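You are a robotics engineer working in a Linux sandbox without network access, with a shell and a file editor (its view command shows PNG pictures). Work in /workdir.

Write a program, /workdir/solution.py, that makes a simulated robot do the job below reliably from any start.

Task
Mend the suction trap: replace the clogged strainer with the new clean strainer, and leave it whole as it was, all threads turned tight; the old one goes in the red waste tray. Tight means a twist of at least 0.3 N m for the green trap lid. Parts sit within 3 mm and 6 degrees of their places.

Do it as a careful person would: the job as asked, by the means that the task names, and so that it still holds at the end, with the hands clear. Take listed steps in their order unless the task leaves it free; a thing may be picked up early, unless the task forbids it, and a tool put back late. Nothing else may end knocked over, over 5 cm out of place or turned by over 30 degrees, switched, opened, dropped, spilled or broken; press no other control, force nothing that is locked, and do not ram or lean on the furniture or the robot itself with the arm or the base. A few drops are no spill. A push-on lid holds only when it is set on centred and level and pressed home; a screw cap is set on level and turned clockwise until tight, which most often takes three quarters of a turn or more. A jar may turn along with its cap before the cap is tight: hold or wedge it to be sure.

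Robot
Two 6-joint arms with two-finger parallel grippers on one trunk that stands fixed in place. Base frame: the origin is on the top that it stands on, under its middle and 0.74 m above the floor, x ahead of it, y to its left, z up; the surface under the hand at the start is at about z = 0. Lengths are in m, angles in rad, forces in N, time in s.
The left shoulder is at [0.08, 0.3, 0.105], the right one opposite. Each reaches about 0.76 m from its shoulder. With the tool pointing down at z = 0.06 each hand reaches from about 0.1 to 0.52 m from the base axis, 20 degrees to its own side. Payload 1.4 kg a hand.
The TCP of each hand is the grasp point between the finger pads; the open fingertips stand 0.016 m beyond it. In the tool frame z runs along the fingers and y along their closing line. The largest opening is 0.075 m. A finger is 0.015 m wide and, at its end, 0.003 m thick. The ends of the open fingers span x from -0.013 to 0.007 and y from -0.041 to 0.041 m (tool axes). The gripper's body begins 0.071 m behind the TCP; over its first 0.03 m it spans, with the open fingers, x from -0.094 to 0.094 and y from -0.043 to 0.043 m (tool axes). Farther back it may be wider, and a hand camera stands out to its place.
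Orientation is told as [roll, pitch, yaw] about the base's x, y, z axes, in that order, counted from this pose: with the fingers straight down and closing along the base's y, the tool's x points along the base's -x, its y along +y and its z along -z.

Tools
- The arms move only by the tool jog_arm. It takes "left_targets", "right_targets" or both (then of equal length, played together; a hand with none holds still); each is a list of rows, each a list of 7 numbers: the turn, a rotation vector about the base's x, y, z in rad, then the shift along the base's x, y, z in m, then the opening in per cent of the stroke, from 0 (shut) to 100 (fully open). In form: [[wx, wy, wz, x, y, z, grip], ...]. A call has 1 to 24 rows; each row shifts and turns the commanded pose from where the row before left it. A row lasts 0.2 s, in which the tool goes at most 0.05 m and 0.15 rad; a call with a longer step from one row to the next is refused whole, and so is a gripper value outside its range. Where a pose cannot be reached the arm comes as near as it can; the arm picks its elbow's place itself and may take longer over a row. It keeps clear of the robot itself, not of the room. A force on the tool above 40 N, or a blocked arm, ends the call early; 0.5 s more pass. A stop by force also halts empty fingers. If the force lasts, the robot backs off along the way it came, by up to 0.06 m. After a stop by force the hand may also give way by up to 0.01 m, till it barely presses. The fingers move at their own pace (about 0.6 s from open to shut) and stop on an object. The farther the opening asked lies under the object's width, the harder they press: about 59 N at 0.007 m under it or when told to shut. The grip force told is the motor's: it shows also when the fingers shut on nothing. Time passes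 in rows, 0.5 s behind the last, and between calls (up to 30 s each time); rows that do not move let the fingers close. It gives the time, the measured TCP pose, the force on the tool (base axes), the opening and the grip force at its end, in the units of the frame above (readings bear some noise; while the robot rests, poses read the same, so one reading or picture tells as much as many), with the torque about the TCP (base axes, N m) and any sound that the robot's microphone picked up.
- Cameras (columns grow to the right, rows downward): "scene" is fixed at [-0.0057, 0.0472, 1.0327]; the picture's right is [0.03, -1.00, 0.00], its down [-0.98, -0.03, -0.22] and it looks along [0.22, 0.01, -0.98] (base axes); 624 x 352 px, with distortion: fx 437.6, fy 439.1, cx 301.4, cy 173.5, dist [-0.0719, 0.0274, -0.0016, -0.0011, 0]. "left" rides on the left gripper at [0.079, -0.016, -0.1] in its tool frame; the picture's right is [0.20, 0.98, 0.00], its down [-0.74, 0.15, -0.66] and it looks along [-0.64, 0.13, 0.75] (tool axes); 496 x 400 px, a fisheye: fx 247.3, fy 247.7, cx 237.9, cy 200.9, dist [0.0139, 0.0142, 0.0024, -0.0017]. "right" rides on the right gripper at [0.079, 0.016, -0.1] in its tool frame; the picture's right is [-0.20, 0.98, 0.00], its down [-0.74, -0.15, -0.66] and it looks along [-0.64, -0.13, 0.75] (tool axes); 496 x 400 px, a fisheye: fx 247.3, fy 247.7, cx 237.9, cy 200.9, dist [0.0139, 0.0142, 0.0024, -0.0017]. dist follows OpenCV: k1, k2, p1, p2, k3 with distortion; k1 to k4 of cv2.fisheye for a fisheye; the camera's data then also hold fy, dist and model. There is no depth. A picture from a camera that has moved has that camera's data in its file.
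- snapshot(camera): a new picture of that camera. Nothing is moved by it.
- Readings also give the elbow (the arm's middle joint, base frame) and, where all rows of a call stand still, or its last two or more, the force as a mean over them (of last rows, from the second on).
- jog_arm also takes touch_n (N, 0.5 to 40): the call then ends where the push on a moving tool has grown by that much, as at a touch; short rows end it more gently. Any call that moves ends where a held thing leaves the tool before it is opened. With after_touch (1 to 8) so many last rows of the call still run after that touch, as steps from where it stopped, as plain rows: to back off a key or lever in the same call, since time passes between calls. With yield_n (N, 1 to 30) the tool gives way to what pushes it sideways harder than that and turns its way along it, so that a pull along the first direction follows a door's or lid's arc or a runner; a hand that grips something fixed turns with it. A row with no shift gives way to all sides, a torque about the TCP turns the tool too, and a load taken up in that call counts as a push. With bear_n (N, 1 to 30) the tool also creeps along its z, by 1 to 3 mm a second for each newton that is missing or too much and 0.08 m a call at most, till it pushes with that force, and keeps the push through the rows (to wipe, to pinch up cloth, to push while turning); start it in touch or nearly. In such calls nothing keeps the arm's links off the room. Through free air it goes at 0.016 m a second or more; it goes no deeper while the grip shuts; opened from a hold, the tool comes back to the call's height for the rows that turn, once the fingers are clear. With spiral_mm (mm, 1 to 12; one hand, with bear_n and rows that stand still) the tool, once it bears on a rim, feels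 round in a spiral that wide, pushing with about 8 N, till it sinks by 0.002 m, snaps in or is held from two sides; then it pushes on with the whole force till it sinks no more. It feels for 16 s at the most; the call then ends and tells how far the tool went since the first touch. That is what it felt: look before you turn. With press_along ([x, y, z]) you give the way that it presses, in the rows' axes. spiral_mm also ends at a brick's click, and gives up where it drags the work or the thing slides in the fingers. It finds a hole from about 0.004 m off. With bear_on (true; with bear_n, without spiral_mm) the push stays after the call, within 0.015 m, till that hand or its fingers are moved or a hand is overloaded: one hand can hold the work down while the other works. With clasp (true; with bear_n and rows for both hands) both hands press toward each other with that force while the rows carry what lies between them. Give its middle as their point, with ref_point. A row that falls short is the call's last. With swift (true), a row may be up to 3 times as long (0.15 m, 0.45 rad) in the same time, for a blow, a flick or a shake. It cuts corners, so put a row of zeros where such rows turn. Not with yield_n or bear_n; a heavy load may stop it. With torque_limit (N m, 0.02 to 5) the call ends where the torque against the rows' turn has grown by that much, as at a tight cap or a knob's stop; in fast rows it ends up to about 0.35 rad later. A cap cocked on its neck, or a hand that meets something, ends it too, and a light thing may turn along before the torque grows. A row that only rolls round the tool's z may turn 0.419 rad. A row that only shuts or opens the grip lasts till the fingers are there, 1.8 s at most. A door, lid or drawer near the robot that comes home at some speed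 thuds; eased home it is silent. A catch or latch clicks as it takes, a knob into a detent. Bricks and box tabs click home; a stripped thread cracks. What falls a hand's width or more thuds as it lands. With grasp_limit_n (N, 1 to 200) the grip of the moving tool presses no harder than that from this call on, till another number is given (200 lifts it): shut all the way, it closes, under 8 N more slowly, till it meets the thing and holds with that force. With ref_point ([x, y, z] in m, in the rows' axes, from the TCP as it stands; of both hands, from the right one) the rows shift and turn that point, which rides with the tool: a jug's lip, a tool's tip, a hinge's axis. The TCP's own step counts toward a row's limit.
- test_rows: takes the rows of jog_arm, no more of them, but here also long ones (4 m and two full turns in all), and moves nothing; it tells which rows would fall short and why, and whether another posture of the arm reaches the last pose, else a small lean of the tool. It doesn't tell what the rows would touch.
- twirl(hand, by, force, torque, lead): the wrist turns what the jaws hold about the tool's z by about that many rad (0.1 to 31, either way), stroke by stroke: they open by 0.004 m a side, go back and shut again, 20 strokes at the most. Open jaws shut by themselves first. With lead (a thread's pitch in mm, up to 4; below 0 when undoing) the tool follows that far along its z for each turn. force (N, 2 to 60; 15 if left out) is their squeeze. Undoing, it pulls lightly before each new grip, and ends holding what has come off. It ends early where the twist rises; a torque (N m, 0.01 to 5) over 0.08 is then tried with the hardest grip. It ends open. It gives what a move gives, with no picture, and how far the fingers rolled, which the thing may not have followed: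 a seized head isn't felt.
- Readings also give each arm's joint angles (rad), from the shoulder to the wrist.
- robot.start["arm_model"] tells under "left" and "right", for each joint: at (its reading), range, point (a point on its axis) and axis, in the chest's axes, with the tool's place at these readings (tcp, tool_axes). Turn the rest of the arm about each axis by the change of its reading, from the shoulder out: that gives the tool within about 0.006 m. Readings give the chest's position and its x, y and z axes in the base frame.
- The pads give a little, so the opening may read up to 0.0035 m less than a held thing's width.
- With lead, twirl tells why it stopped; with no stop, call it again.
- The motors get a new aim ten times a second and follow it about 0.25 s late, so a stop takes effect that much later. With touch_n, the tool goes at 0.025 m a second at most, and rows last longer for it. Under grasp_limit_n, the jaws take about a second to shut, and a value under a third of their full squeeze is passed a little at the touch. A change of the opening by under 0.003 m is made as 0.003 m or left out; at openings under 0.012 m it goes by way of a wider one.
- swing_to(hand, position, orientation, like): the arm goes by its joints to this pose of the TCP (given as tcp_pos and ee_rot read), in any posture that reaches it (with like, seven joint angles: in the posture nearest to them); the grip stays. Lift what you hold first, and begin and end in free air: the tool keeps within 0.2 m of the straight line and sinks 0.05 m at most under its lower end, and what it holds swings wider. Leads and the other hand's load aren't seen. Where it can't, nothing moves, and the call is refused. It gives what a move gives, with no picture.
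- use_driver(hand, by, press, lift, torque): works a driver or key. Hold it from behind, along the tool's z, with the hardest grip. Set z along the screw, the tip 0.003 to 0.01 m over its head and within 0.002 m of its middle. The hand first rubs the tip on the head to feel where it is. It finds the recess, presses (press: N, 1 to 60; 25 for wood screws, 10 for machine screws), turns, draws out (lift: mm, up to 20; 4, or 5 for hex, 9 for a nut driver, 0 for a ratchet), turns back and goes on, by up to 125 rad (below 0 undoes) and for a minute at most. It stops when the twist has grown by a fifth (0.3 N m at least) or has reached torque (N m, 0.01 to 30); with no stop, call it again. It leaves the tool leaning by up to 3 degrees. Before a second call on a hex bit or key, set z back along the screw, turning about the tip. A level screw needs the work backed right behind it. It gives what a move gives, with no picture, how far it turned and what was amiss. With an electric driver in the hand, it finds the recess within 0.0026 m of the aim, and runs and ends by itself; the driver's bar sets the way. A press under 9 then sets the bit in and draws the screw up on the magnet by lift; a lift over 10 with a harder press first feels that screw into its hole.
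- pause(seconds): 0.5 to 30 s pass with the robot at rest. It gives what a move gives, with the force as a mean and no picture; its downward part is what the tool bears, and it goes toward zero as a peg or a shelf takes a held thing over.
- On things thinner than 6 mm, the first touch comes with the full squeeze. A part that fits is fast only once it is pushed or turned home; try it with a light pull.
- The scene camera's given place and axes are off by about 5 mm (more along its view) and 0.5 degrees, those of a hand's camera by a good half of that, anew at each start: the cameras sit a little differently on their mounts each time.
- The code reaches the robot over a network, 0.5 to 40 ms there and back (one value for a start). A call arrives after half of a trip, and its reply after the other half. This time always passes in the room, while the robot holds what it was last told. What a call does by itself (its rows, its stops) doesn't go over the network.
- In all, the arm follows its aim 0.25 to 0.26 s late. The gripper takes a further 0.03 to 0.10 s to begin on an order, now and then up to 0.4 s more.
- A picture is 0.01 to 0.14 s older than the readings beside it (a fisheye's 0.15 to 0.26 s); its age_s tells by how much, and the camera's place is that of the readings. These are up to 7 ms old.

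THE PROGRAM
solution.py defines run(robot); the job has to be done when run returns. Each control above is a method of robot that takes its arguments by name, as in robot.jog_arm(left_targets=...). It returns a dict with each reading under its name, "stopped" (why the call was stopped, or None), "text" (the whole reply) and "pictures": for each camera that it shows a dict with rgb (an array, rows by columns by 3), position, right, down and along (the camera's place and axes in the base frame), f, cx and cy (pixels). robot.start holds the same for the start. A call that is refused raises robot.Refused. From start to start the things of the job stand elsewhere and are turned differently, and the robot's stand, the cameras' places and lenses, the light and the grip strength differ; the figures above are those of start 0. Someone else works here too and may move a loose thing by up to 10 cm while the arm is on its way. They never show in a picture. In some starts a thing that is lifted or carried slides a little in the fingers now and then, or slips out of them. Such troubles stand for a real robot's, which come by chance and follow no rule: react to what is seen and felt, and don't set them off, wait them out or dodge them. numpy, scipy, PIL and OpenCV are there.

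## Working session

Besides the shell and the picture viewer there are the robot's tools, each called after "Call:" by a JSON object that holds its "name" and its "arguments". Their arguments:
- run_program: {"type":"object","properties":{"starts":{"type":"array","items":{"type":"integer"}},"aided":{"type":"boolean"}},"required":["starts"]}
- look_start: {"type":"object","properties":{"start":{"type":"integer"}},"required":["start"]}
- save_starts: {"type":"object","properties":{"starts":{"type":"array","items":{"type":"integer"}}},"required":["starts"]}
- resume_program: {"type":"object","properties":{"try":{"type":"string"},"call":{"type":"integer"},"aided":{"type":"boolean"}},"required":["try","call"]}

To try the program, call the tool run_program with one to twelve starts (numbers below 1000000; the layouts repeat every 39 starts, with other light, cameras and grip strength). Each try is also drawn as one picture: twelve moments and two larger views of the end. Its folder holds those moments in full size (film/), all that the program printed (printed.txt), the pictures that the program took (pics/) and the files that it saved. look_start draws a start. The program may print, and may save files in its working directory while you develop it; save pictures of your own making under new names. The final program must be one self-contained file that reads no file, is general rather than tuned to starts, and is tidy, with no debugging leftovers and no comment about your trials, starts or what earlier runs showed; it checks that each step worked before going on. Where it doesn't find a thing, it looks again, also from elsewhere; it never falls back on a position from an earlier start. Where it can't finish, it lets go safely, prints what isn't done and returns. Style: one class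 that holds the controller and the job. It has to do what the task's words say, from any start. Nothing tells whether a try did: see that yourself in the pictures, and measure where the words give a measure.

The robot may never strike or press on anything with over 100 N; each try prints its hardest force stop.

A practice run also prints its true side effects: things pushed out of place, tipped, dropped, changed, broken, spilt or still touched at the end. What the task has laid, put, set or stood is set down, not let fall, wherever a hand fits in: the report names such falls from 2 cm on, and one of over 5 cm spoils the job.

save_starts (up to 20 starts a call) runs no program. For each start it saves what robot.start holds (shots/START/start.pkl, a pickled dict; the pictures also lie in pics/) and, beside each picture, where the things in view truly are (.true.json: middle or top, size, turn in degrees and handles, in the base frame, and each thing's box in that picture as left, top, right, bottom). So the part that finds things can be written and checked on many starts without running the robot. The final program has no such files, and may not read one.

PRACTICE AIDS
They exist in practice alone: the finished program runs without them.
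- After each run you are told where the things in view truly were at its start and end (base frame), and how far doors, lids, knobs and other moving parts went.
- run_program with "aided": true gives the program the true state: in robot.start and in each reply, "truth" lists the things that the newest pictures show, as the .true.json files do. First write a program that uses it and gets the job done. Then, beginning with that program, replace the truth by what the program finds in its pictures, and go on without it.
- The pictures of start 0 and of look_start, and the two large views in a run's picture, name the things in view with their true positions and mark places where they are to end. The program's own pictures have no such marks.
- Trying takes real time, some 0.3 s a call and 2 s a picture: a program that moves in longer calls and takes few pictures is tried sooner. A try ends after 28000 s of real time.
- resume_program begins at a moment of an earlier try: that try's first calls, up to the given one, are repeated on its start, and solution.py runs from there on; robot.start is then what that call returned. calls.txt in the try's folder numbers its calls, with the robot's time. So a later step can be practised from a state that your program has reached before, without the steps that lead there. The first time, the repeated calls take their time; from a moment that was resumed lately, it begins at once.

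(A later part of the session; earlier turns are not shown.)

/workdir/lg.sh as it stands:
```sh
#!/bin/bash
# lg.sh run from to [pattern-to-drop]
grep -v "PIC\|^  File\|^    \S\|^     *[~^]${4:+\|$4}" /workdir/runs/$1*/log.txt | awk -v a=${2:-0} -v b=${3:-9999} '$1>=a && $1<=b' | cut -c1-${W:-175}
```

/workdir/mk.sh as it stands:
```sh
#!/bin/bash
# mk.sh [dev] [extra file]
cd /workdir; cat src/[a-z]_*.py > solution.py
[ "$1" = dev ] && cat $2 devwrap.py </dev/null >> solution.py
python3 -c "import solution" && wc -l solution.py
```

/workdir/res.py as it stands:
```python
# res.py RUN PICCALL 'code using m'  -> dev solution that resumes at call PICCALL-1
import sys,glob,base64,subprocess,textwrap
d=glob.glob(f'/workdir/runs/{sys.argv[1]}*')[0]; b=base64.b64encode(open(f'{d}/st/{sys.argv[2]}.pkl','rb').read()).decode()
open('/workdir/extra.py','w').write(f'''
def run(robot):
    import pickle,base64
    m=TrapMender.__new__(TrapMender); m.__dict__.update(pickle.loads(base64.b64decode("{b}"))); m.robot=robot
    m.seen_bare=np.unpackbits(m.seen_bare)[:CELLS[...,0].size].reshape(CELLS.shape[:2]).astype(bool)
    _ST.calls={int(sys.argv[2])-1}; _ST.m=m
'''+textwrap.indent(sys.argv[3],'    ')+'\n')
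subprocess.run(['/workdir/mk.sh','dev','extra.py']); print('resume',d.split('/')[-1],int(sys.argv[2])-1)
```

View /workdir/runs/017_start4/film.png

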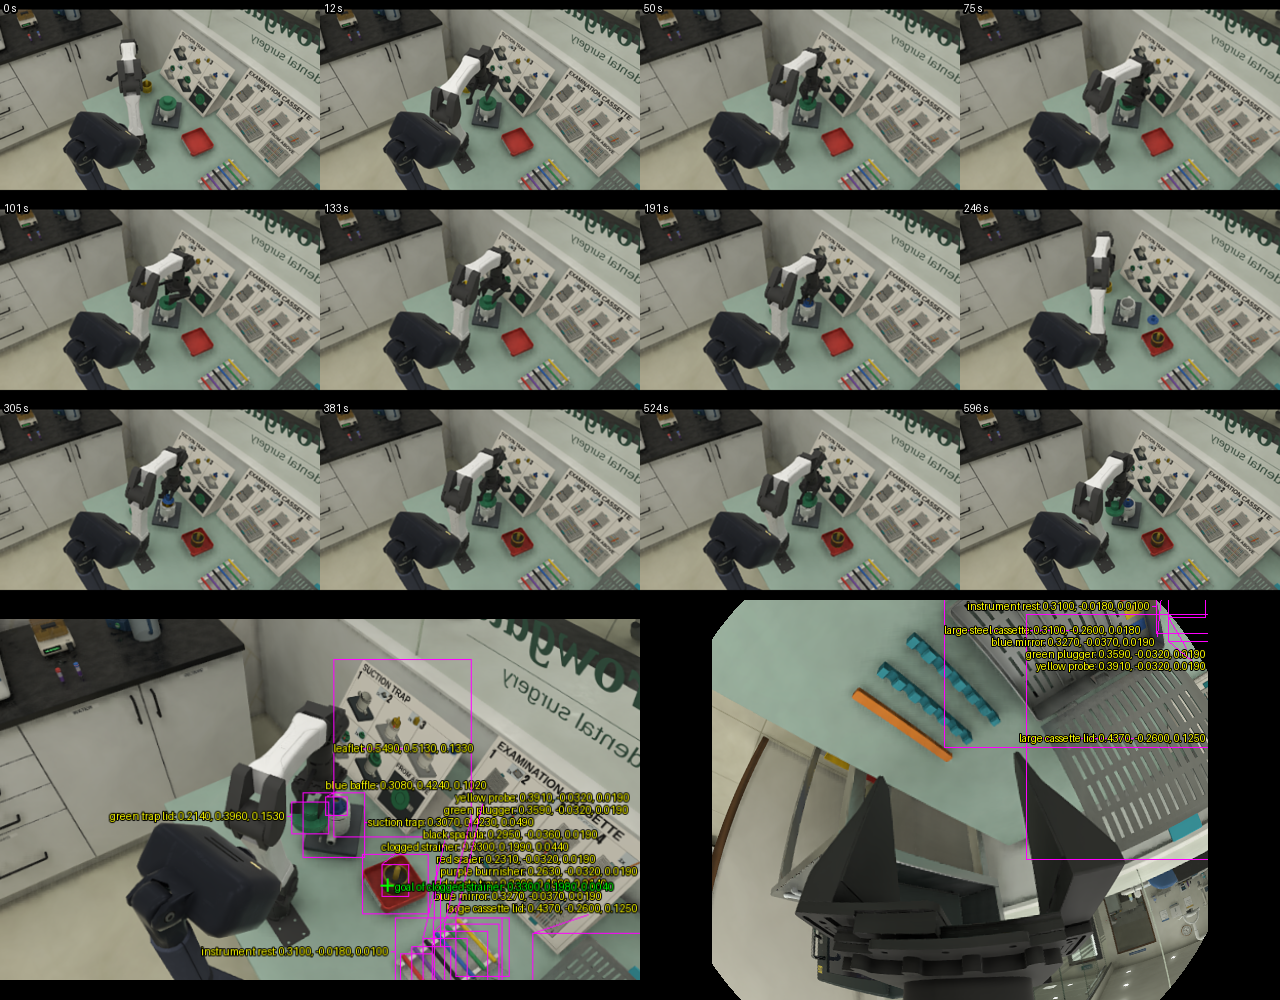

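```bash
cd /workdir && python3 - <<'E'
import cv2,numpy as np
fs=['runs/017_start4/pics/248_left.png','runs/017_start4/pics/265_left.png','runs/017_start4/pics/333_left.png','runs/017_start3/pics/297_left.png','runs/017_start3/pics/306_left.png','runs/017_start3/pics/292_left.png']
ims=[cv2.imread(f) for f in fs]
cv2.imwrite('viz/m.png',np.vstack([np.hstack(ims[:3]),np.hstack(ims[3:])]))
E
W=170 ./lg.sh 017_start3 268 999 "plan_\|settle" | head -30
```

```text
 268  415.4   see_load True 0.98/0.97/0.96 at [319 629 30] tilt 0.0 err [2.2 3.7 2.0] ttilt 1 rel [-4.0 1.6 2.0] grip [0.8 0.0 1.2] axis [-17.3 0.0]
 268  415.4  leave green lid 
 269  418.0   TEXT stopped in row 7 (left hand): the held thing left the tool; the commanded pose is now the measured one ['stopped in row 7 (left hand): the held thing l
 269  418.0   !! leave the left arm was stopped
 269  418.0  !! move the left arm was stopped
 269  418.0 recover 
 270  419.1 find green lid
 271  419.1  see green lid True x 0.47/0.69/1.00 (20) at [602 457 45] tilt 126.6 err [169.2 -189.2 10.6] ttilt 180 rel [163.0 -191.3 10.6]
 271  419.1 move green lid suction trap
 271  419.1  !! move there is no way to bring the green lid to the suction trap
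 271  419.1 recover 
 271  419.1 move green lid suction trap
 271  419.1  !! move there is no way to bring the green lid to the suction trap
 271  419.1 recover 
 271  419.1 move green lid suction trap
 271  419.1  !! move there is no way to bring the green lid to the suction trap
 271  419.1 withdraw left
 273  433.8  travel left to [253 406 190] miss [-0.0 0.7 -4.3 -3.9 12.3 3.3] room [96.8 60.3 60.3]
 273  433.8 withdraw right
 274  435.1  travel right to [253 -405 190] miss [-1.2 -1.5 -3.6 -6.4 7.6 -5.1] room [-32.8 -32.8 -32.8]
 274  435.1 left errors [-5.2 -7.8 9.3 -29.0 -3.0 -20.9 0.3 0.8 2.8 -4.1 1.4 2.0 407.2 466.0 -1087.7] lag [2.8 3.7 -4.0 1.5 1.2 4.1 6.0 20.7 18.3 10.3 10.1 6.1]
 274  435.1 right errors [0.0 0.0 0.0 0.0 0.0 0.0 -2.1 0.4 -3.4 -1.5 -0.0 0.6 0.0 0.0 0.0] lag [2.7 0.5 -1.4 -10.9 -3.3 1.9 6.4 7.7 5.9 5.1 5.6 9.6]
```

View /workdir/viz/m.png

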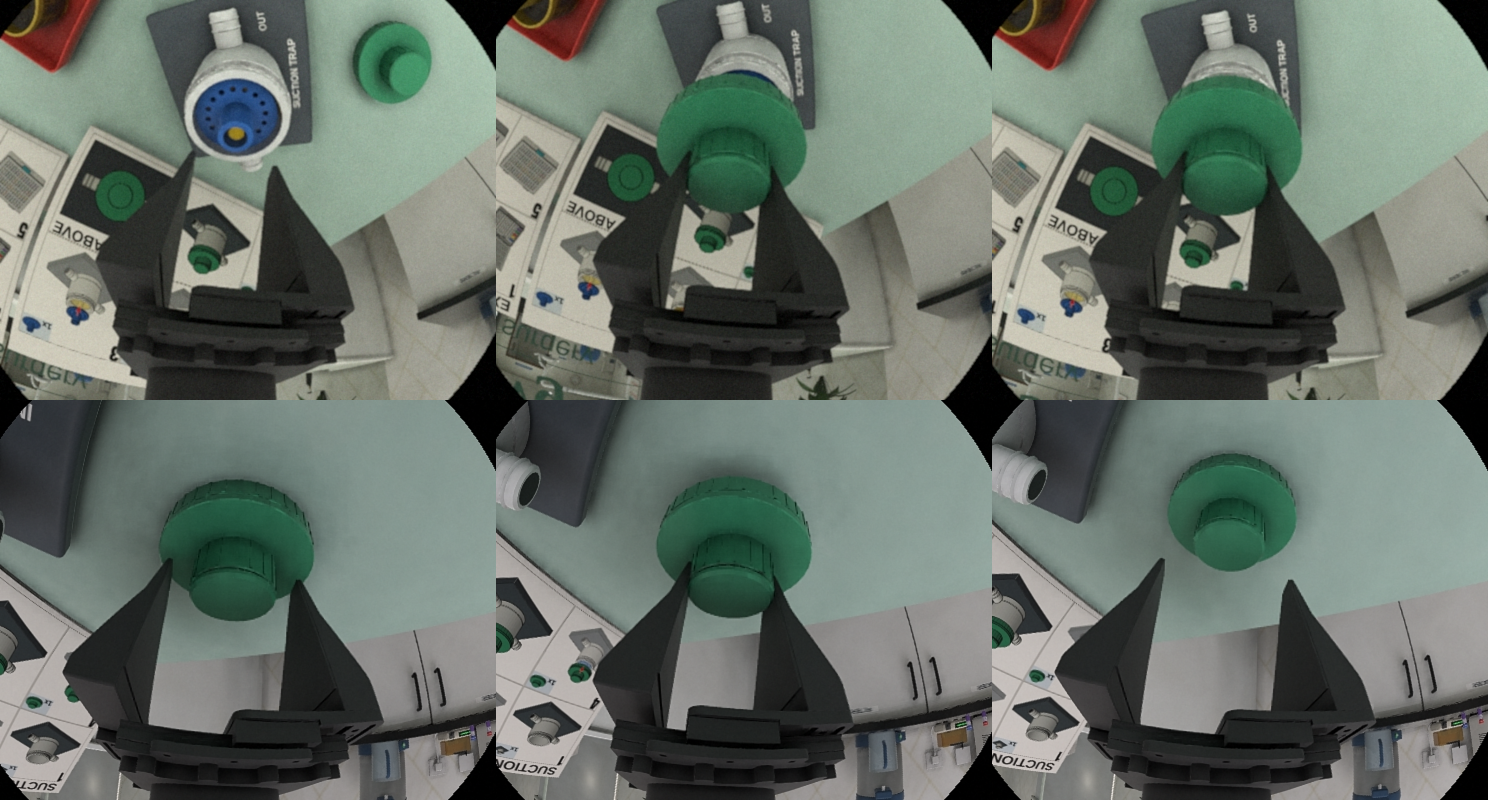

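```bash
cd /workdir && for r in 017_start0 017_start1 017_start2 017_start5 015_start26; do echo == $r; W=150 ./lg.sh $r 0 999 "plan_" | awk '/move green lid suction trap/{f=1} f&&/leave green/{g=1} g{print} /screw_on/{if(g)exit}' | grep -v "see_trap\|travel\|leave\|screw_on\|insert" ; done
```

```text
== 017_start0
 282  440.2   see_load True 0.93/0.95/0.94 at [190 47 138] tilt 0.2 err [-4.0 -0.0 0.7] ttilt 0 rel [-0.4 1.9 0.7] grip [-0.1 -0.1 -0.2] axis [-6.0 -0
 283  441.5   settle [-0.3 0.0 -0.6 -2.0 3.8 -1.2]
 284  441.5   see_load True 0.95/0.95/0.94 at [191 50 133] tilt 0.4 err [-2.9 -0.3 -0.0] ttilt 0 rel [0.4 -0.1 -0.0] grip [-0.2 -0.1 0.0] axis [-5.8 -
 289  448.1    settle [1.6 -1.3 -3.0 0.6 -0.7 1.7]
 290  449.4    sink 0 above 12.9 xy [-1.9 2.0] F[-2 -0 22] M[0.05 -0.13 0.00]
 296  456.1    settle [-0.7 0.6 1.4 -1.2 -1.7 -1.3]
 297  457.5    sink 0 above 7.2 xy [1.8 -4.3] F[3 -3 6] M[0.22 0.10 0.02]
 301  462.1    settle [0.2 -0.1 0.2 -2.0 -2.3 -1.3]
 302  463.5    sink 0 above 1.5 xy [-1.0 0.3] F[2 -4 3] M[0.01 0.01 0.04]
 303  464.6    sink -4 above 4.7 xy [-0.1 -0.2] F[-0 -2 6] M[0.00 -0.02 0.00]
 307  468.8   see_fitted green lid True 0.96/0.97/1.00 at [190 51 92] tilt 0.3 err [-4.1 1.0 0.3] ttilt 0 rel [-0.4 0.9 0.3] in [-1.0 -0.0 91.8]
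== 017_start1
 242  383.8   see_load True 0.96/0.96/0.94 at [296 404 141] tilt 0.7 err [10.4 -1.8 0.2] ttilt 0 rel [0.1 0.0 0.2] grip [0.6 0.1 -1.5] axis [-10.6 -0.
 244  386.4   settle [0.1 -1.1 1.2 1.3 -5.6 -2.3]
 245  386.4   see_load True 0.94/0.96/0.94 at [296 406 132] tilt 0.7 err [10.8 -1.0 0.3] ttilt 1 rel [-1.1 0.1 0.3] grip [0.4 0.0 -1.5] axis [-10.9 -0
 250  393.0    settle [0.3 -0.4 -0.2 -0.1 0.7 -2.2]
 251  394.3    sink 0 above 1.0 xy [-1.4 -0.7] F[2 2 4] M[-0.04 -0.01 0.10]
 252  395.4    sink -4 above 4.9 xy [-1.7 0.3] F[4 1 8] M[0.12 0.42 0.03]
 256  399.6   see_fitted green lid True 0.97/0.97/1.00 at [295 405 91] tilt 0.5 err [10.5 -0.9 -0.3] ttilt 0 rel [-1.3 -0.1 -0.3] in [0.5 -1.0 91.2]
== 017_start2
 245  403.4   see_load True 0.94/0.95/0.95 at [163 1 140] tilt 0.5 err [-6.7 -1.8 0.5] ttilt 0 rel [0.2 1.1 0.5] grip [0.2 0.1 -1.0] axis [-11.4 0.1]
 250  410.2    settle [-0.1 0.3 1.4 -5.0 -1.7 0.9]
 251  411.5    sink 0 above 0.2 xy [-0.6 2.6] F[2 -3 6] M[0.14 0.09 -0.01]
 252  412.6    sink -4 above 4.2 xy [-0.7 1.6] F[2 -4 8] M[0.39 -0.01 -0.01]
 256  416.8   see_fitted green lid True 0.97/0.97/1.00 at [164 2 92] tilt 0.3 err [-6.7 -2.0 0.2] ttilt 0 rel [-0.7 1.5 0.2] in [-1.5 -0.3 91.7]
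== 017_start5
 398  577.9   see_load True 0.90/0.95/0.93 at [184 74 136] tilt 0.7 err [-1.4 1.5 0.9] ttilt 1 rel [0.4 1.4 0.9] grip [0.2 -0.1 -1.1] axis [-5.3 -0.2]
 399  579.3   settle [0.4 -0.3 0.5 -5.6 -2.1 -0.3]
 400  579.3   see_load True 0.94/0.95/0.93 at [185 78 133] tilt 0.4 err [-1.2 2.6 0.0] ttilt 1 rel [-0.4 1.4 0.0] grip [0.2 -0.2 -1.1] axis [-5.4 -0.2
 405  585.9    settle [1.1 -1.3 -3.3 2.9 -1.5 -1.0]
 406  587.3    sink 0 above 10.2 xy [-2.5 4.2] F[1 -1 20] M[0.19 0.16 -0.01]
 412  594.2    settle [-0.2 1.1 0.6 1.1 -0.3 -0.2]
 413  595.6    sink 0 above 4.2 xy [3.2 -5.3] F[2 -3 9] M[0.20 0.14 0.03]
 414  596.9    sink -4 above 5.4 xy [2.5 -5.7] F[1 0 12] M[-0.07 0.04 0.07]
 418  601.1   see_fitted green lid True 0.95/0.96/1.00 at [185 77 94] tilt 3.7 err [-1.6 2.7 -0.2] ttilt 5 rel [0.0 0.7 -0.2] in [1.2 0.2 94.3]
== 015_start26
 235  375.8   see_load True 0.77/0.93/0.95 at [373 48 141] tilt 0.3 err [-13.1 -2.5 0.2] ttilt 1 rel [-1.2 2.3 0.2] grip [-0.6 -0.2 -0.6] axis [-16.7 
 240  382.2    settle [0.2 0.2 1.2 -4.4 -1.3 0.2]
 241  383.5    sink 20 above 1.1 xy [1.5 -0.9] F[5 -5 3] M[0.06 0.05 0.04]
 242  384.9    sink 10 above 0.1 xy [0.4 -0.6] F[6 -4 2] M[0.04 0.04 0.04]
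 243  386.2    sink 0 above 8.2 xy [0.1 0.0] F[3 -4 3] M[0.12 0.08 0.05]
 243  386.2  !! move the green lid has caught on its way in
 243  386.2 recover 
 244  388.0 move green lid suction trap
 246  389.3   see_load True 0.76/0.91/0.95 at [379 49 140] tilt 0.2 err [-13.7 -3.0 1.6] ttilt 1 rel [-2.7 0.9 1.6] grip [-0.6 -0.3 -0.6] axis [-16.9 
 250  394.5    settle [-0.2 0.0 -0.1 -1.2 0.7 -0.3]
 251  395.8    sink 20 above 0.1 xy [0.7 0.5] F[5 -5 2] M[0.10 0.06 -0.01]
 252  397.2    sink 10 above -0.1 xy [0.4 -0.1] F[6 -4 3] M[0.08 0.04 -0.02]
 253  398.5    sink 0 above 2.3 xy [-1.4 0.9] F[7 -6 4] M[0.18 0.16 0.03]
 254  399.7    sink -4 above 5.6 xy [-0.6 1.6] F[6 -5 4] M[0.25 0.19 0.07]
 258  403.9   see_fitted green lid True 0.94/0.97/1.00 at [378 50 92] tilt 0.3 err [-13.1 -2.4 0.8] ttilt 0 rel [-1.1 1.2 0.8] in [-0.4 -1.5 92.3]
```

```bash
cd /workdir && for r in 017_start0 017_start5; do echo == $r; W=170 ./lg.sh $r 0 999 "plan_" | awk '/move clean strainer suction trap/{f=1} f&&/move green/{exit} f{print}' | awk '/see_fitted clean|leave blue/{g=1} g' | grep -v "travel\|TEXT None\|!!" | sed 's/ttilt/tt/; s/True //' | head -52 ; done
```

```text
== 017_start0
 191  324.6   see_fitted clean strainer 0.98/0.95/0.64 at [189 52 36] tilt 0.1 err [-5.4 0.3 0.7] tt 0 rel [-0.7 -0.6 0.7] in [-1.7 0.1 36.2]
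 191  324.6 move blue baffle suction trap
 191  324.6  take blue baffle 
 194  329.8   see blue baffle 0.97/0.89/1.00 at [211 -134 3] tilt 0.0 err [-6.3 -0.9 2.8] tt 0 rel [-1.7 -1.8 2.8]
 197  333.7   settle [-0.4 -0.5 1.7 -5.7 0.9 -1.7]
 199  335.6   see blue baffle 0.91/0.87/0.98 at [210 -135 2] tilt 0.0 err [-6.6 -1.5 1.5] tt 0 rel [-2.0 -2.4 1.5]
 201  338.0   settle [-0.3 -0.3 0.4 -2.0 -1.9 -1.0]
 203  341.4   squeeze 0.0221 F[-0 -2 -0] M[0.04 0.08 0.02] 22.2
 205  343.3   see_load 0.87/0.87/0.90 at [210 -134 32] tilt 0.4 err [-6.4 -1.4 1.3] tt 0 rel [-1.7 -2.3 1.3] grip [-0.7 0.0 -0.3] axis [-11.2 0.1]
 205  343.3  leave blue baffle 
 207  347.0   see_load 0.85/0.86/0.90 at [189 51 135] tilt 1.0 err [-4.1 -0.8 1.1] tt 1 rel [0.5 -1.6 1.1] grip [-0.5 -0.0 -0.5] axis [-11.4 0.1]
 207  347.0   see_trap 0.94/0.83/0.68 at [190 48 0] tilt 0.0 err [-3.7 -1.8 0.0] tt 0 yaw -57.7/-58.0
 209  349.7   settle [0.6 -1.0 -0.4 1.4 -1.3 4.9]
 210  349.7   see_load 0.91/0.86/0.90 at [189 50 124] tilt 0.1 err [-4.7 -1.0 0.4] tt 0 rel [-1.0 0.8 0.4] grip [-0.5 -0.1 -0.5] axis [-11.4 0.1]
 210  349.7   see_trap 0.92/0.83/0.67 at [190 48 0] tilt 0.0 err [-3.7 -1.6 0.0] tt 0 yaw -57.7/-58.0
 210  349.7   insert left
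 213  353.3    settle [0.2 -0.2 0.4 -3.0 1.5 2.0]
 214  354.6    sink 20 above -0.3 xy [0.1 1.0] F[1 -4 3] M[0.07 -0.03 0.03]
 215  355.9    sink 10 above 4.2 xy [-1.3 1.4] F[2 -3 5] M[0.11 0.02 -0.01]
 216  357.2    sink 0 above 10.7 xy [0.3 0.4] F[-1 -2 13] M[0.29 0.03 0.03]
 218  360.1    settle [-0.2 -0.0 -0.6 -4.4 0.8 2.0]
 219  361.4    sink 20 above 10.3 xy [0.2 -0.2] F[1 -2 9] M[0.11 0.03 -0.07]
 221  363.8    settle [-0.3 -0.3 0.4 1.3 0.7 -3.5]
 222  365.1    sink 20 above -0.3 xy [-0.7 0.1] F[2 -2 2] M[0.08 0.02 0.06]
 223  366.5    sink 10 above 0.9 xy [-0.1 0.6] F[2 -5 3] M[0.13 0.03 0.10]
 224  367.8    sink 0 above 11.1 xy [-0.7 -0.4] F[1 1 11] M[0.28 0.03 -0.07]
 230  375.1    settle [-0.1 0.4 -2.1 3.7 2.6 0.5]
 231  376.6    sink 20 above 10.6 xy [0.0 -0.1] F[0 -2 11] M[0.09 0.01 0.00]
 236  382.4    settle [-0.3 0.0 -0.7 0.4 0.2 1.5]
 237  383.8    sink 20 above 9.8 xy [0.4 -0.1] F[2 -3 7] M[0.07 -0.01 -0.06]
 240  387.3    settle [0.2 0.5 0.4 -1.5 -0.5 0.6]
 241  388.6    sink 20 above 9.8 xy [-1.1 0.5] F[1 -4 7] M[0.10 0.01 0.03]
 244  392.2    settle [0.3 -0.0 0.0 0.2 1.4 2.4]
 245  393.5    sink 20 above 10.1 xy [0.9 -2.3] F[1 0 8] M[0.08 0.00 -0.03]
 248  397.1    settle [-0.4 -0.3 -0.3 -1.3 -0.9 0.5]
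 249  398.4    sink 20 above 9.4 xy [-0.9 -0.4] F[1 -2 7] M[0.08 0.01 -0.11]
 250  399.8 recover 
 251  401.3 move blue baffle suction trap
 251  401.3  leave blue baffle 
 253  402.5   see_load 0.89/0.85/0.91 at [189 51 130] tilt 4.7 err [-3.7 -1.1 1.9] tt 5 rel [-0.1 0.4 1.9] grip [-0.8 -0.1 -1.4] axis [-15.9 -0.1]
 253  402.5   see_trap 0.91/0.84/0.67 at [191 48 0] tilt 0.0 err [-3.2 -1.9 0.0] tt 0 yaw -57.7/-58.0
 254  404.5   settle [0.2 0.5 -1.7 2.6 -1.9 -3.1]
 255  404.5   see_load 0.84/0.83/0.91 at [190 48 126] tilt 0.3 err [-3.7 -0.7 0.6] tt 0 rel [-0.5 1.2 0.6] grip [-0.9 -0.1 -1.3] axis [-15.7 -0.2]
 255  404.5   see_trap 0.95/0.81/0.60 at [191 48 0] tilt 0.0 err [-3.2 -1.9 0.0] tt 0 yaw -57.6/-58.0
 255  404.5   insert left
 260  410.5    settle [-0.4 0.4 -0.7 2.1 2.6 -1.3]
 261  411.8    sink 20 above 0.5 xy [-0.7 -0.5] F[1 -2 3] M[0.11 0.00 -0.02]
 262  413.1    sink 10 above -0.2 xy [-0.6 0.3] F[-1 -3 2] M[0.04 0.05 0.06]
 263  414.4    sink 0 above 1.6 xy [-0.2 -0.2] F[1 -2 3] M[0.13 -0.01 0.00]
 264  415.5    sink -4 above 4.9 xy [-0.4 0.0] F[0 -1 8] M[0.11 0.09 0.02]
 268  419.9   see_trap 0.94/0.77/0.60 at [190 48 0] tilt 0.0 err [-3.6 -1.9 0.0] tt 0 yaw -57.7/-58.0
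 268  419.9   see_fitted blue baffle 0.91/0.83/0.91 at [190 48 86] tilt 0.4 err [-4.8 -2.0 1.4] tt 0 rel [-1.2 -0.1 1.4] in [0.0 -0.1 86.4]
== 017_start5
 190  319.5   see_fitted clean strainer 0.98/0.96/0.71 at [183 78 36] tilt 0.4 err [-1.8 0.7 0.4] tt 0 rel [-0.6 -0.2 0.4] in [-1.5 -0.4 35.9]
 190  319.5 move blue baffle suction trap
 190  319.5  take blue baffle 
 193  324.8   see blue baffle 0.99/0.89/1.00 at [383 201 -0] tilt 0.0 err [-4.9 7.3 -0.4] tt 0 rel [-3.7 6.4 -0.4]
 194  326.4   settle [1.4 0.1 1.1 -2.1 -5.3 3.2]
 196  328.4   see blue baffle 0.99/0.94/0.97 at [384 200 -1] tilt 0.0 err [-4.2 6.4 -0.5] tt 0 rel [-3.0 5.4 -0.5]
 200  333.0   settle [0.3 -0.3 -0.7 -0.8 1.2 -0.6]
 202  336.1   squeeze 0.0208 F[-3 2 0] M[-0.01 0.04 -0.08] 25.1
 204  338.0   see_load 0.97/0.88/0.88 at [382 200 27] tilt 0.5 err [-5.9 5.0 -0.2] tt 0 rel [-4.7 4.0 -0.2] grip [0.7 -0.1 0.7] axis [-0.0 -0.3]
 204  338.0  leave blue baffle 
 206  342.5   see_load 0.94/0.88/0.88 at [183 75 130] tilt 0.7 err [-1.6 1.3 1.2] tt 0 rel [-0.4 0.3 1.2] grip [0.7 -0.2 0.7] axis [0.0 -0.3]
 206  342.5   see_trap 0.96/0.85/0.71 at [184 77 0] tilt 0.0 err [-0.8 0.8 -0.0] tt 0 yaw -88.6/-89.0
 206  342.5   insert left
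 207  344.1    settle [0.1 -0.1 -0.3 -2.5 -1.9 -0.8]
 208  345.4    sink 20 above -0.6 xy [-1.2 0.8] F[1 -5 1] M[0.04 0.03 0.01]
 209  346.7    sink 10 above 3.1 xy [-1.4 1.7] F[1 -4 5] M[0.06 -0.01 0.02]
 210  348.1    sink 0 above 10.5 xy [-1.0 -0.2] F[0 -4 14] M[0.27 -0.09 0.02]
 214  353.2    settle [0.2 -0.2 0.1 0.4 -0.2 -1.8]
 215  354.5    sink 20 above -0.8 xy [-0.2 -0.8] F[1 -2 3] M[0.03 0.08 0.00]
 216  355.8    sink 10 above 1.5 xy [-0.2 -0.3] F[0 -1 4] M[0.02 -0.01 0.02]
 217  357.2    sink 0 above 10.4 xy [-0.8 -0.3] F[1 -3 12] M[0.28 -0.05 0.03]
 221  362.3    settle [-0.1 0.4 -0.3 1.8 0.6 -0.8]
 222  363.6    sink 20 above 9.5 xy [0.2 0.5] F[1 -3 8] M[0.06 0.02 0.02]
 226  368.3    settle [-0.1 -0.1 0.4 0.1 -0.4 1.2]
 227  369.7    sink 20 above 9.8 xy [0.8 -1.2] F[2 -4 11] M[0.02 0.06 -0.02]
 233  376.4    settle [-1.7 -0.5 0.4 0.9 2.3 -6.8]
 234  377.8    sink 20 above 0.9 xy [1.1 0.2] F[1 -1 2] M[0.05 -0.02 0.00]
 235  379.1    sink 10 above 1.6 xy [0.0 0.4] F[-3 -1 6] M[0.13 -0.21 0.02]
 236  380.4    sink 0 above 10.3 xy [0.1 -0.2] F[2 -4 12] M[0.19 -0.11 -0.05]
 240  385.6    settle [-0.2 0.4 -0.3 1.2 2.5 0.2]
 241  386.9    sink 20 above 1.1 xy [-0.5 0.6] F[1 -1 2] M[0.08 0.00 -0.01]
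 242  388.2    sink 10 above 2.1 xy [0.5 0.6] F[3 -5 3] M[0.09 -0.01 0.00]
 243  389.5    sink 0 above 10.8 xy [0.0 -0.2] F[1 -4 13] M[0.39 -0.17 -0.06]
 245  392.4    settle [-0.2 -0.4 0.4 -5.2 -1.1 -1.7]
 246  393.7    sink 20 above 9.6 xy [-0.3 0.1] F[2 -3 8] M[0.04 0.00 -0.03]
 250  398.2    settle [0.1 -0.2 0.1 -0.9 1.3 0.2]
 251  399.6    sink 20 above 12.0 xy [-0.0 0.1] F[1 -4 13] M[0.10 -0.02 0.03]
 252  400.9 recover 
 253  402.4 move blue baffle suction trap
 253  402.4  leave blue baffle 
 255  403.7   see_load 0.94/0.87/0.90 at [183 79 129] tilt 4.7 err [-1.7 1.1 1.1] tt 5 rel [-0.9 0.4 1.1] grip [0.5 -0.2 2.8] axis [-4.6 -0.2]
 255  403.7   see_trap 0.96/0.85/0.70 at [184 77 0] tilt 0.0 err [-0.7 0.7 0.0] tt 0 yaw -88.7/-89.0
 256  405.7   settle [0.2 0.1 0.6 -0.1 -0.4 -2.3]
 257  405.7   see_load 0.92/0.86/0.90 at [184 78 123] tilt 0.0 err [-2.3 0.9 0.4] tt 0 rel [-1.6 0.2 0.4] grip [0.5 -0.2 2.8] axis [-4.6 -0.2]
 257  405.7   see_trap 0.96/0.83/0.70 at [184 77 0] tilt 0.0 err [-0.8 0.6 0.0] tt 0 yaw -88.6/-89.0
 257  405.7   insert left
 258  407.0    settle [0.0 -0.5 -0.3 0.8 0.5 -0.2]
 259  408.4    sink 20 above 9.1 xy [-0.7 0.6] F[1 -3 10] M[0.10 0.00 0.03]
 262  411.7    settle [0.1 0.3 0.6 0.5 -0.9 0.9]
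 263  413.1    sink 20 above 0.3 xy [-0.2 0.7] F[2 -4 3] M[0.05 0.00 0.00]
 264  414.4    sink 10 above 3.8 xy [-1.3 1.7] F[2 -2 7] M[0.20 0.05 0.00]
 265  415.7    sink 0 above 5.0 xy [0.8 -1.4] F[0 0 6] M[-0.04 -0.01 0.01]
```

```bash
cd /workdir && python3 res.py 017_start5 206 '
arm=m.arms[0]; v=m.look(arm); m.check_load(v); m.check(v,TRAP)
goal=m.target(BAFFLE,TRAP); yaw=yaw_of(m.pose_of(BAFFLE))
def foot(): return carry(m.tool(arm),arm.hold[:3,3])
for k,off in enumerate([(3,0),(0,3),(-3,0),(0,-3),(3,0),(0,3),(-3,0),(0,-3)]):
    m.straight(arm,raised(axial(goal,yaw)@inverse(arm.hold),0.04),free=False)
    if not arm.in_step: m.get_in_step(arm)
    v=m.look(arm); m.check_load(v); m.check(v,TRAP)
    low=frame((off[0]/1000,off[1]/1000,0))@axial(goal,yaw)@inverse(arm.hold)
    m.settle(arm,raised(low,0.034),0.0008)
    m.sink(arm,low,0.022)
    if k<4:
        r=m.robot.jog_arm(left_targets=[[0,0,0,0,0,0,0]]*4,bear_n=6,spiral_mm=5,press_along=[0,0,-1]); m.read(r)
        _log("SPIRAL",_v(foot()-goal[:3,3]),_force(arm)); arm.in_step=False; arm.command=forward(arm.geometry,arm.joints+arm.lag[:,0])[0]
    else:
        for rep in range(5):
            h=max(foot()[2]-goal[2,3]-0.008,-0.005)
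            t=np.linspace(0,1,60); rad=0.0045*np.minimum(t*1.4,(1-t)*7)
            m.follow(arm,[frame((r*np.cos(a),r*np.sin(a),h))@low for r,a in zip(np.minimum(rad,0.0045),t*5*np.pi+rep)],0.1,free=False)
            _log("WIGGLE",_v(foot()-goal[:3,3]),_force(arm))
            if foot()[2]<goal[2,3]+0.002: break
            if foot()[2]-goal[2,3]<h+0.004: m.sink(arm,low,max(h-0.012,-0.002))
'
```

```text
1668 solution.py
resume 017_start5 205
```

Call:
{"name": "resume_program", "arguments": {"try": "017_start5", "call": 205, "aided": true}}

```text
start 5: the program ran to its end; ended at 574 s after 75 calls; force stops 0; side effects: sx baffle is still touched; picture: runs/018_start5/film.png
truly, at the start (base frame, m): suction trap middle [0.185, 0.076, 0.049], turned -89.0 degrees; clean strainer middle [0.287, 0.261, 0.04], turned -112.0 degrees; green trap lid middle [0.185, 0.076, 0.107], turned -89.0 degrees; red waste tray top [0.212, -0.154, 0.004], turned -85.0 degrees; yellow probe middle [0.391, -0.382, 0.019], turned -90.0 degrees; green plugger middle [0.359, -0.382, 0.019], turned -90.0 degrees; blue mirror middle [0.327, -0.387, 0.019], turned -90.0 degrees; instrument rest middle [0.31, -0.368, 0.01], turned -90.0 degrees; black spatula middle [0.295, -0.386, 0.019], turned -90.0 degrees; purple burnisher middle [0.263, -0.382, 0.019], turned -90.0 degrees; red scaler middle [0.231, -0.382, 0.019], turned -90.0 degrees; leaflet middle [0.624, -0.28, 0.133], turned -90.0 degrees; leaflet middle [0.609, 0.177, 0.133], turned -92.0 degrees; red waste tray middle [0.212, -0.154, 0.014], turned -85.0 degrees; large cassette lid middle [0.437, -0.61, 0.125], turned to 112.0 degrees (shut 0.0, open 112.0); large steel cassette middle [0.31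, -0.61, 0.018], turned -90.0 degrees
truly, at the end (base frame, m): suction trap middle [0.186, 0.076, 0.049], turned -89.0 degrees; clean strainer middle [0.186, 0.075, 0.075], turned -163.0 degrees; blue baffle middle [0.187, 0.074, 0.115], turned -84.0 degrees; green trap lid middle [0.353, 0.071, 0.022], turned 142.0 degrees; clogged strainer middle [0.212, -0.155, 0.044], turned -98.0 degrees; red waste tray top [0.212, -0.154, 0.004], turned -85.0 degrees; red scaler middle [0.231, -0.382, 0.019], turned -90.0 degrees; purple burnisher middle [0.263, -0.382, 0.019], turned -90.0 degrees; black spatula middle [0.295, -0.386, 0.019], turned -90.0 degrees; blue mirror middle [0.327, -0.387, 0.019], turned -90.0 degrees; instrument rest middle [0.31, -0.368, 0.01], turned -90.0 degrees; green plugger middle [0.359, -0.382, 0.019], turned -90.0 degrees; yellow probe middle [0.391, -0.382, 0.019], turned -90.0 degrees; red waste tray middle [0.212, -0.154, 0.014], turned -85.0 degrees; large steel cassette middle [0.31, -0.61, 0.018], turned -90.0 degrees; large cassette lid middle [0.437, -0.61, 0.125], turned to 112.0 degrees (shut 0.0, open 112.0)
truly, parts that move: large cassette lid turns from 0 (shut) to 112 (open) degrees: 112 at the start, 112 to 112 on the way, 112 at the end
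calls 280 pics 9 clock 574.2 cpu 3
```

```bash
cd /workdir && W=330 ./lg.sh 018_start5 0 999 "see_trap\|errors" | sed 's/ttilt/tt/; s/True //' | cut -c1-300
```

```text
 206    0.0 see_load 0.94/0.86/0.88 at [183 75 130] tilt 0.7 err [-1.6 1.3 1.2] tt 0 rel [-0.4 0.3 1.2] grip [0.7 -0.2 0.7] axis [0.1 -0.3]
 208  343.9 see_load 0.94/0.88/0.88 at [184 79 125] tilt 0.1 err [-1.7 1.9 1.4] tt 1 rel [-0.8 1.0 1.4] grip [0.7 -0.2 0.7] axis [0.2 -0.3]
 213  349.8 settle [0.4 -1.2 0.5 -2.7 -2.5 2.3]
 214  351.1 sink 22 above 7.7 xy [-0.5 0.2] F[2 -4 8] M[0.08 0.05 -0.01]
 215  367.8 TEXT None ['the left tool went since the first touch: [0.0026, 0.0016, -0.0001]']
 215  367.8 SPIRAL [4.1 1.1 28.7] F[-1 6 8] M[-0.08 0.06 -0.07]
 218  369.9 see_load 0.96/0.87/0.87 at [186 71 115] tilt 0.8 err [-2.7 1.4 0.5] tt 1 rel [-2.0 0.2 0.5] grip [0.8 -0.2 0.5] axis [0.1 -0.2]
 220  372.6 settle [0.1 0.6 0.5 -0.7 -1.2 0.3]
 221  373.9 sink 22 above -1.1 xy [0.1 -0.7] F[3 -6 2] M[0.07 0.03 0.00]
 222  391.8 TEXT None ['the left tool went since the first touch: [0.0011, -0.001, -0.001]']
 222  391.8 SPIRAL [1.5 0.7 12.4] F[-2 3 9] M[0.23 -0.11 -0.04]
 225  394.3 see_load 0.92/0.87/0.88 at [187 75 110] tilt 6.0 err [-2.6 2.2 1.3] tt 6 rel [-1.7 1.2 1.3] grip [0.2 -0.2 0.1] axis [-4.8 -0.2]
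 226  396.5 settle [-0.1 -0.1 -0.3 -4.7 0.2 1.1]
 227  397.8 sink 22 above 7.4 xy [-0.3 1.2] F[2 -2 8] M[0.13 -0.04 0.01]
 228  414.5 TEXT None ['the left tool went since the first touch: [-0.0017, -0.0005, -0.0004]']
 228  414.5 SPIRAL [-3.3 -0.0 29.1] F[2 -3 8] M[0.08 -0.10 0.03]
 231  417.0 see_load 0.95/0.88/0.88 at [175 83 116] tilt 2.2 err [-2.2 1.7 1.2] tt 3 rel [-1.1 0.5 1.2] grip [0.0 -0.2 0.2] axis [-4.4 -0.4]
 233  419.7 settle [0.6 0.4 0.3 -1.3 -2.0 1.3]
 234  421.1 sink 22 above -0.4 xy [-1.1 0.3] F[2 -4 3] M[0.06 0.05 0.01]
 235  439.8 TEXT None ['the left tool went since the first touch: [0.0004, -0.0014, -0.0003]']
 235  439.8 SPIRAL [-2.6 -4.3 -0.3] F[4 2 11] M[-0.20 0.13 -0.10]
 238  442.6 see_load 0.90/0.87/0.88 at [179 75 110] tilt 2.7 err [-2.8 1.0 0.9] tt 3 rel [-1.7 -0.7 0.9] grip [-0.0 -0.1 -0.4] axis [-6.4 0.3]
 242  447.8 settle [0.2 0.5 -0.6 1.9 1.4 -2.3]
 243  449.1 sink 22 above 7.2 xy [-1.5 0.4] F[2 -4 9] M[0.12 0.05 0.05]
 244  454.5 follow yaw -1.066 [0.8 -0.4 -7.8 11.4 1.6 0.2] F[-2 5 3] M[-0.03 -0.01 -0.07]
 244  454.5 WIGGLE [2.2 0.1 29.0] F[-2 5 3] M[-0.03 -0.01 -0.07]
 245  459.8 follow yaw -1.065 [0.4 -0.6 -8.0 7.7 12.5 -1.2] F[-4 4 3] M[0.00 0.03 0.07]
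 245  459.8 WIGGLE [2.9 0.5 29.0] F[-4 4 3] M[0.00 0.03 0.07]
 246  465.2 follow yaw -1.066 [0.6 -0.2 -8.1 12.2 16.0 -0.3] F[0 -4 8] M[0.09 0.02 0.05]
 246  465.2 WIGGLE [2.8 -0.1 29.1] F[0 -4 8] M[0.09 0.02 0.05]
 247  470.5 follow yaw -1.065 [0.1 0.1 -8.0 17.1 11.2 -1.5] F[-0 -4 8] M[0.12 0.06 0.05]
 247  470.5 WIGGLE [3.1 -0.5 29.0] F[-0 -4 8] M[0.12 0.06 0.05]
 248  475.9 follow yaw -1.065 [0.6 0.5 -8.4 21.6 13.4 -1.5] F[2 -2 6] M[0.07 0.06 -0.05]
 248  475.9 WIGGLE [2.7 -1.0 29.4] F[2 -2 6] M[0.07 0.06 -0.05]
 250  477.2 see_load 0.92/0.87/0.89 at [183 78 125] tilt 0.3 err [-2.5 2.0 0.2] tt 1 rel [-1.0 0.7 0.2] grip [-0.2 -0.0 -0.3] axis [-6.5 0.5]
 251  478.8 settle [0.6 0.3 -0.1 2.0 0.5 -1.1]
 252  480.1 sink 22 above 7.4 xy [-0.8 0.1] F[1 -2 10] M[0.10 0.01 0.04]
 253  485.4 follow yaw -1.064 [0.5 -0.4 -7.9 17.6 8.2 -1.9] F[-2 6 2] M[-0.05 0.00 -0.03]
 253  485.4 WIGGLE [-0.3 3.0 29.3] F[-2 6 2] M[-0.05 0.00 -0.03]
 254  490.8 follow yaw -1.063 [-0.2 -0.8 -8.0 15.3 12.4 -3.6] F[-4 3 2] M[-0.03 -0.02 0.01]
 254  490.8 WIGGLE [0.5 3.4 29.4] F[-4 3 2] M[-0.03 -0.02 0.01]
 255  496.1 follow yaw -1.063 [-0.6 -0.7 -8.0 22.7 14.6 -3.3] F[-1 -4 7] M[0.08 0.06 0.05]
 255  496.1 WIGGLE [0.9 3.1 29.4] F[-1 -4 7] M[0.08 0.06 0.05]
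 256  501.5 follow yaw -1.064 [-0.4 -0.5 -8.0 23.2 9.6 -1.7] F[2 -3 8] M[0.08 -0.05 0.04]
 256  501.5 WIGGLE [0.6 3.0 29.4] F[2 -3 8] M[0.08 -0.05 0.04]
 257  506.8 follow yaw -1.064 [-0.2 0.2 -8.0 21.6 12.6 -2.2] F[3 -1 7] M[0.04 0.01 -0.06]
 257  506.8 WIGGLE [0.5 2.3 29.4] F[3 -1 7] M[0.04 0.01 -0.06]
 259  508.2 see_load 0.92/0.85/0.89 at [184 79 125] tilt 0.2 err [-0.7 1.1 1.3] tt 0 rel [0.6 -0.1 1.3] grip [-0.2 -0.0 -0.3] axis [-6.5 0.5]
 264  514.1 settle [0.7 -0.4 0.6 -2.8 -0.6 -4.9]
 265  515.4 sink 22 above 7.6 xy [-0.8 1.5] F[-0 -4 5] M[0.09 -0.02 0.04]
 266  520.7 follow yaw -1.072 [1.1 -0.2 -8.2 19.9 3.0 6.1] F[-2 5 3] M[-0.02 -0.04 -0.02]
 266  520.7 WIGGLE [-4.1 -0.3 29.8] F[-2 5 3] M[-0.02 -0.04 -0.02]
 267  526.1 follow yaw -1.070 [0.7 -0.4 -7.7 16.8 8.8 4.3] F[-3 4 3] M[0.02 0.03 0.03]
 267  526.1 WIGGLE [-3.5 0.0 29.6] F[-3 4 3] M[0.02 0.03 0.03]
 268  531.4 follow yaw -1.066 [0.4 0.0 -8.0 12.8 9.3 -0.0] F[1 -4 5] M[0.08 0.04 0.03]
 268  531.4 WIGGLE [-3.2 -0.3 29.6] F[1 -4 5] M[0.08 0.04 0.03]
 269  536.8 follow yaw -1.064 [0.1 -0.2 -7.9 18.1 5.7 -2.3] F[0 -4 5] M[0.09 -0.01 0.04]
 269  536.8 WIGGLE [-3.0 -0.2 29.5] F[0 -4 5] M[0.09 -0.01 0.04]
 270  542.1 follow yaw -1.067 [0.3 0.5 -8.0 17.1 5.3 0.7] F[3 -2 6] M[0.09 0.04 -0.04]
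 270  542.1 WIGGLE [-3.2 -0.9 29.5] F[3 -2 6] M[0.09 0.04 -0.04]
 272  543.5 see_load 0.92/0.86/0.90 at [183 79 124] tilt 0.8 err [-1.0 1.7 0.9] tt 1 rel [0.9 0.5 0.9] grip [0.4 -0.1 2.3] axis [-5.7 0.2]
 273  544.8 settle [0.4 0.3 -1.0 -1.2 1.2 4.9]
 274  546.2 sink 22 above 1.3 xy [1.7 0.4] F[2 -3 1] M[0.05 0.01 0.00]
 275  551.5 follow yaw -1.069 [1.0 -0.5 -0.1 0.8 -2.3 3.3] F[-1 4 -2] M[0.03 0.06 -0.05]
 275  551.5 WIGGLE [-1.0 -2.5 15.4] F[-1 4 -2] M[0.03 0.06 -0.05]
 276  552.8 sink 3 above 10.3 xy [0.1 -0.1] F[2 -3 12] M[-0.02 0.23 -0.01]
 277  558.2 follow yaw -1.068 [-0.2 -0.1 -7.7 16.8 12.1 1.8] F[-4 4 2] M[-0.06 0.01 0.02]
 277  558.2 WIGGLE [0.5 -3.4 13.3] F[-4 4 2] M[-0.06 0.01 0.02]
 278  563.5 follow yaw -1.067 [-0.6 -0.0 -7.7 13.4 9.2 0.9] F[1 -4 6] M[0.03 0.08 0.01]
 278  563.5 WIGGLE [0.9 -3.3 13.0] F[1 -4 6] M[0.03 0.08 0.01]
 279  568.9 follow yaw -1.064 [-0.2 0.1 -7.9 18.9 9.6 -1.9] F[2 -3 6] M[0.02 0.08 0.03]
 279  568.9 WIGGLE [0.4 -3.6 13.0] F[2 -3 6] M[0.02 0.08 0.03]
 280  574.2 follow yaw -1.068 [-0.8 0.2 -8.4 21.2 13.6 1.9] F[1 -2 3] M[0.05 -0.08 -0.03]
 280  574.2 WIGGLE [1.2 -3.8 13.4] F[1 -2 3] M[0.05 -0.08 -0.03]
```

```bash
cd /workdir && W=200 ./lg.sh 017_start0 136 175 "settle\|plan_" | cut -c1-165 | head -30; python3 res.py 017_start0 125 '
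arm=m.arms[0]; yaw=yaw_of(m.tool(arm)@frame(turn=TOOL_DOWN)); lean=np.radians(36)
m.centre_on(arm,OLD,yaw,lean); m.squeeze(arm,OLD); s=m.tool(arm)
for k in range(1,14):
    m.straight(arm,raised(s,0.006*k),free=False)
    _log("LIFT",6*k,_v(gap(s,m.tool(arm))),_force(arm),arm.width)
    if k%3==0: m.look(arm); _log(_ST.truth.get("clogged strainer"))
'
```

```text
 136  247.2   travel left to [253 194 190] miss [1.7 1.3 2.1 -6.0 -2.0 9.5] room [51.9 51.9 60.4]
 137  247.2  see clogged strainer True x 0.69/0.89/0.35 (2) at [188 57 35] tilt 0.2 err [-4.9 6.2 -0.7] ttilt 0 rel [-1.0 8.0 -0.7]
 137  247.2 move clogged strainer waste tray
 137  247.2  take clogged strainer 
 139  252.5   travel left to [188 57 152] miss [-1.2 -0.3 -1.7 3.4 2.3 -12.2] room [62.2 21.7 21.7]
 140  252.5   see_trap True 0.93/0.71/0.46 at [190 48 0] tilt 0.0 err [-3.7 -1.5 0.0] ttilt 0 yaw -57.2/-58.0
 140  252.5   see_fitted clogged strainer True 0.79/0.88/0.35 at [187 54 37] tilt 1.9 err [-5.7 1.9 1.8] ttilt 0 rel [-2.0 3.4 1.8] in [-6.6 0.1 37.3]
 143  255.9   see_trap True 0.90/0.68/0.62 at [190 49 0] tilt 0.0 err [-4.0 -1.1 0.0] ttilt 0 yaw -57.2/-58.0
 143  255.9   see_fitted clogged strainer True 0.85/0.79/0.19 at [187 53 36] tilt 2.0 err [-5.6 0.7 1.0] ttilt 0 rel [-1.6 1.9 1.0] in [-5.2 -0.6 36.5]
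 146  260.6   squeeze 0.0132 F[1 1 3] M[0.09 0.00 0.01] 23.0
 148  263.7   see_load True 0.71/0.79/0.98 0.72/0.79/0.98 (6) at [187 54 102] tilt 2.0 err [-4.5 1.4 1.2] ttilt 1 rel [-0.5 2.5 1.2] grip [1.5 -0.0 2.7] axis [-34.8 
 148  263.7  leave clogged strainer 
 149  268.3   travel left to [351 -163 126] miss [-0.5 -1.5 -3.3 -2.7 2.6 5.4] room [11.4 11.4 25.5]
 150  268.3   see_load True 0.69/0.74/0.98 0.70/0.75/0.98 (6) at [353 -163 57] tilt 0.8 err [-3.3 1.0 1.1] ttilt 1 rel [0.7 2.1 1.1] grip [1.1 0.2 3.4] axis [-34.2 -
 150  268.3   see waste tray True 0.79/0.98/0.50 at [350 -164 -1] tilt 0.0 err [-1.6 1.0 -0.6] ttilt 0 rel [2.5 2.1 -0.6]
 152  272.7   sink -4 above 6.7 xy [3.3 -4.1] F[1 -3 5] M[0.16 0.18 -0.02]
 156  277.1   see clogged strainer True 0.81/0.84/0.96 at [353 -167 5] tilt 0.0 err [-4.3 0.1 1.0] ttilt 0 rel [-0.3 1.3 1.0]
 156  277.1 move clean strainer suction trap
 156  277.1  take clean strainer 
 158  283.8   travel left to [317 264 116] miss [-2.9 0.9 0.7 -3.5 6.8 10.4] room [27.2 21.2 21.2]
 159  283.8   see clean strainer True x 0.89/0.99/1.00 (2) at [282 212 -3] tilt 0.0 err [-6.4 4.1 -3.3] ttilt 0 rel [-2.4 5.2 -3.3]
 159  283.8   !! take the clean strainer is elsewhere than planned
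 159  283.8  !! move the clean strainer is elsewhere than planned
 159  283.8 recover 
 160  286.2 move clean strainer suction trap
 160  286.2  take clean strainer 
 162  289.2   travel left to [282 212 114] miss [-1.7 0.9 0.3 5.4 6.9 -5.0] room [65.3 21.2 21.2]
 163  289.2   see clean strainer True 0.85/0.98/1.00 at [283 211 -1] tilt 0.0 err [-5.2 2.6 -1.9] ttilt 0 rel [-1.1 3.7 -1.9]
 166  292.6   see clean strainer True 0.89/0.98/0.97 at [282 211 -1] tilt 0.0 err [-6.2 3.5 -1.3] ttilt 0 rel [-2.2 4.6 -1.3]
 169  297.1   squeeze 0.013 F[0 0 2] M[0.01 0.05 0.02] 24.4
1653 solution.py
resume 017_start0 124
```

Call:
{"name": "resume_program", "arguments": {"try": "017_start0", "call": 124, "aided": true}}

```text
start 0: the program ran to its end; ended at 248 s after 17 calls; force stops 0; side effects: none; picture: runs/019_start0/film.png
truly, at the start (base frame, m): suction trap middle [0.194, 0.05, 0.049], turned -58.0 degrees; clean strainer middle [0.321, 0.261, 0.04], turned 38.0 degrees; green trap lid middle [0.194, 0.05, 0.107], turned -58.0 degrees; red waste tray top [0.352, -0.165, 0.004], turned -103.0 degrees; yellow probe middle [0.391, -0.382, 0.019], turned -90.0 degrees; green plugger middle [0.359, -0.382, 0.019], turned -90.0 degrees; blue mirror middle [0.327, -0.387, 0.019], turned -90.0 degrees; instrument rest middle [0.31, -0.368, 0.01], turned -90.0 degrees; black spatula middle [0.295, -0.386, 0.019], turned -90.0 degrees; leaflet middle [0.519, 0.173, 0.133], turned -88.0 degrees; red waste tray middle [0.352, -0.165, 0.014], turned -103.0 degrees; purple burnisher middle [0.263, -0.382, 0.019], turned -90.0 degrees; red scaler middle [0.231, -0.382, 0.019], turned -90.0 degrees; leaflet middle [0.624, -0.28, 0.133], turned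 -90.0 degrees; large cassette lid middle [0.437, -0.61, 0.125], turned to 112.0 degrees (shut 0.0, open 112.0); large steel cassette middle [0.31, -0.61, 0.018], turned -90.0 degrees
truly, at the end (base frame, m): suction trap middle [0.194, 0.05, 0.049], turned -58.0 degrees; clean strainer middle [0.321, 0.261, 0.04], turned 38.0 degrees; blue baffle middle [0.217, -0.133, 0.017], turned -51.0 degrees; green trap lid middle [0.34, 0.136, 0.022], turned -172.0 degrees; clogged strainer middle [0.193, 0.05, 0.075], turned -56.0 degrees; red waste tray top [0.352, -0.165, 0.004], turned -103.0 degrees; purple burnisher middle [0.263, -0.382, 0.019], turned -90.0 degrees; red scaler middle [0.231, -0.382, 0.019], turned -90.0 degrees; black spatula middle [0.295, -0.386, 0.019], turned -90.0 degrees; blue mirror middle [0.327, -0.387, 0.019], turned -90.0 degrees; instrument rest middle [0.31, -0.368, 0.01], turned -90.0 degrees; green plugger middle [0.359, -0.382, 0.019], turned -90.0 degrees; yellow probe middle [0.391, -0.382, 0.019], turned -90.0 degrees; large steel cassette middle [0.31, -0.61, 0.018], turned -90.0 degrees; large cassette lid middle [0.437, -0.61, 0.125], turned to 112.0 degrees (shut 0.0, open 112.0); red waste tray middle [0.352, -0.165, 0.014], turned -103.0 degrees
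truly, parts that move: large cassette lid turns from 0 (shut) to 112 (open) degrees: 112 at the start, 112 to 112 on the way, 112 at the end
in follow
    self.play(arm, path, pace, free)
    ~~~~~~~~~^^^^^^^^^^^^^^^^^^^^^^^
  File "solution.py", line 1637, in _play
    return _cl(m,arm,path,pace,free)
  File "solution.py", line 725, in play
    raise RuntimeError(f'the {arm.side} arm was stopped')
RuntimeError: the left arm was stopped

calls 141 pics 3 clock 247.6 cpu 0
```

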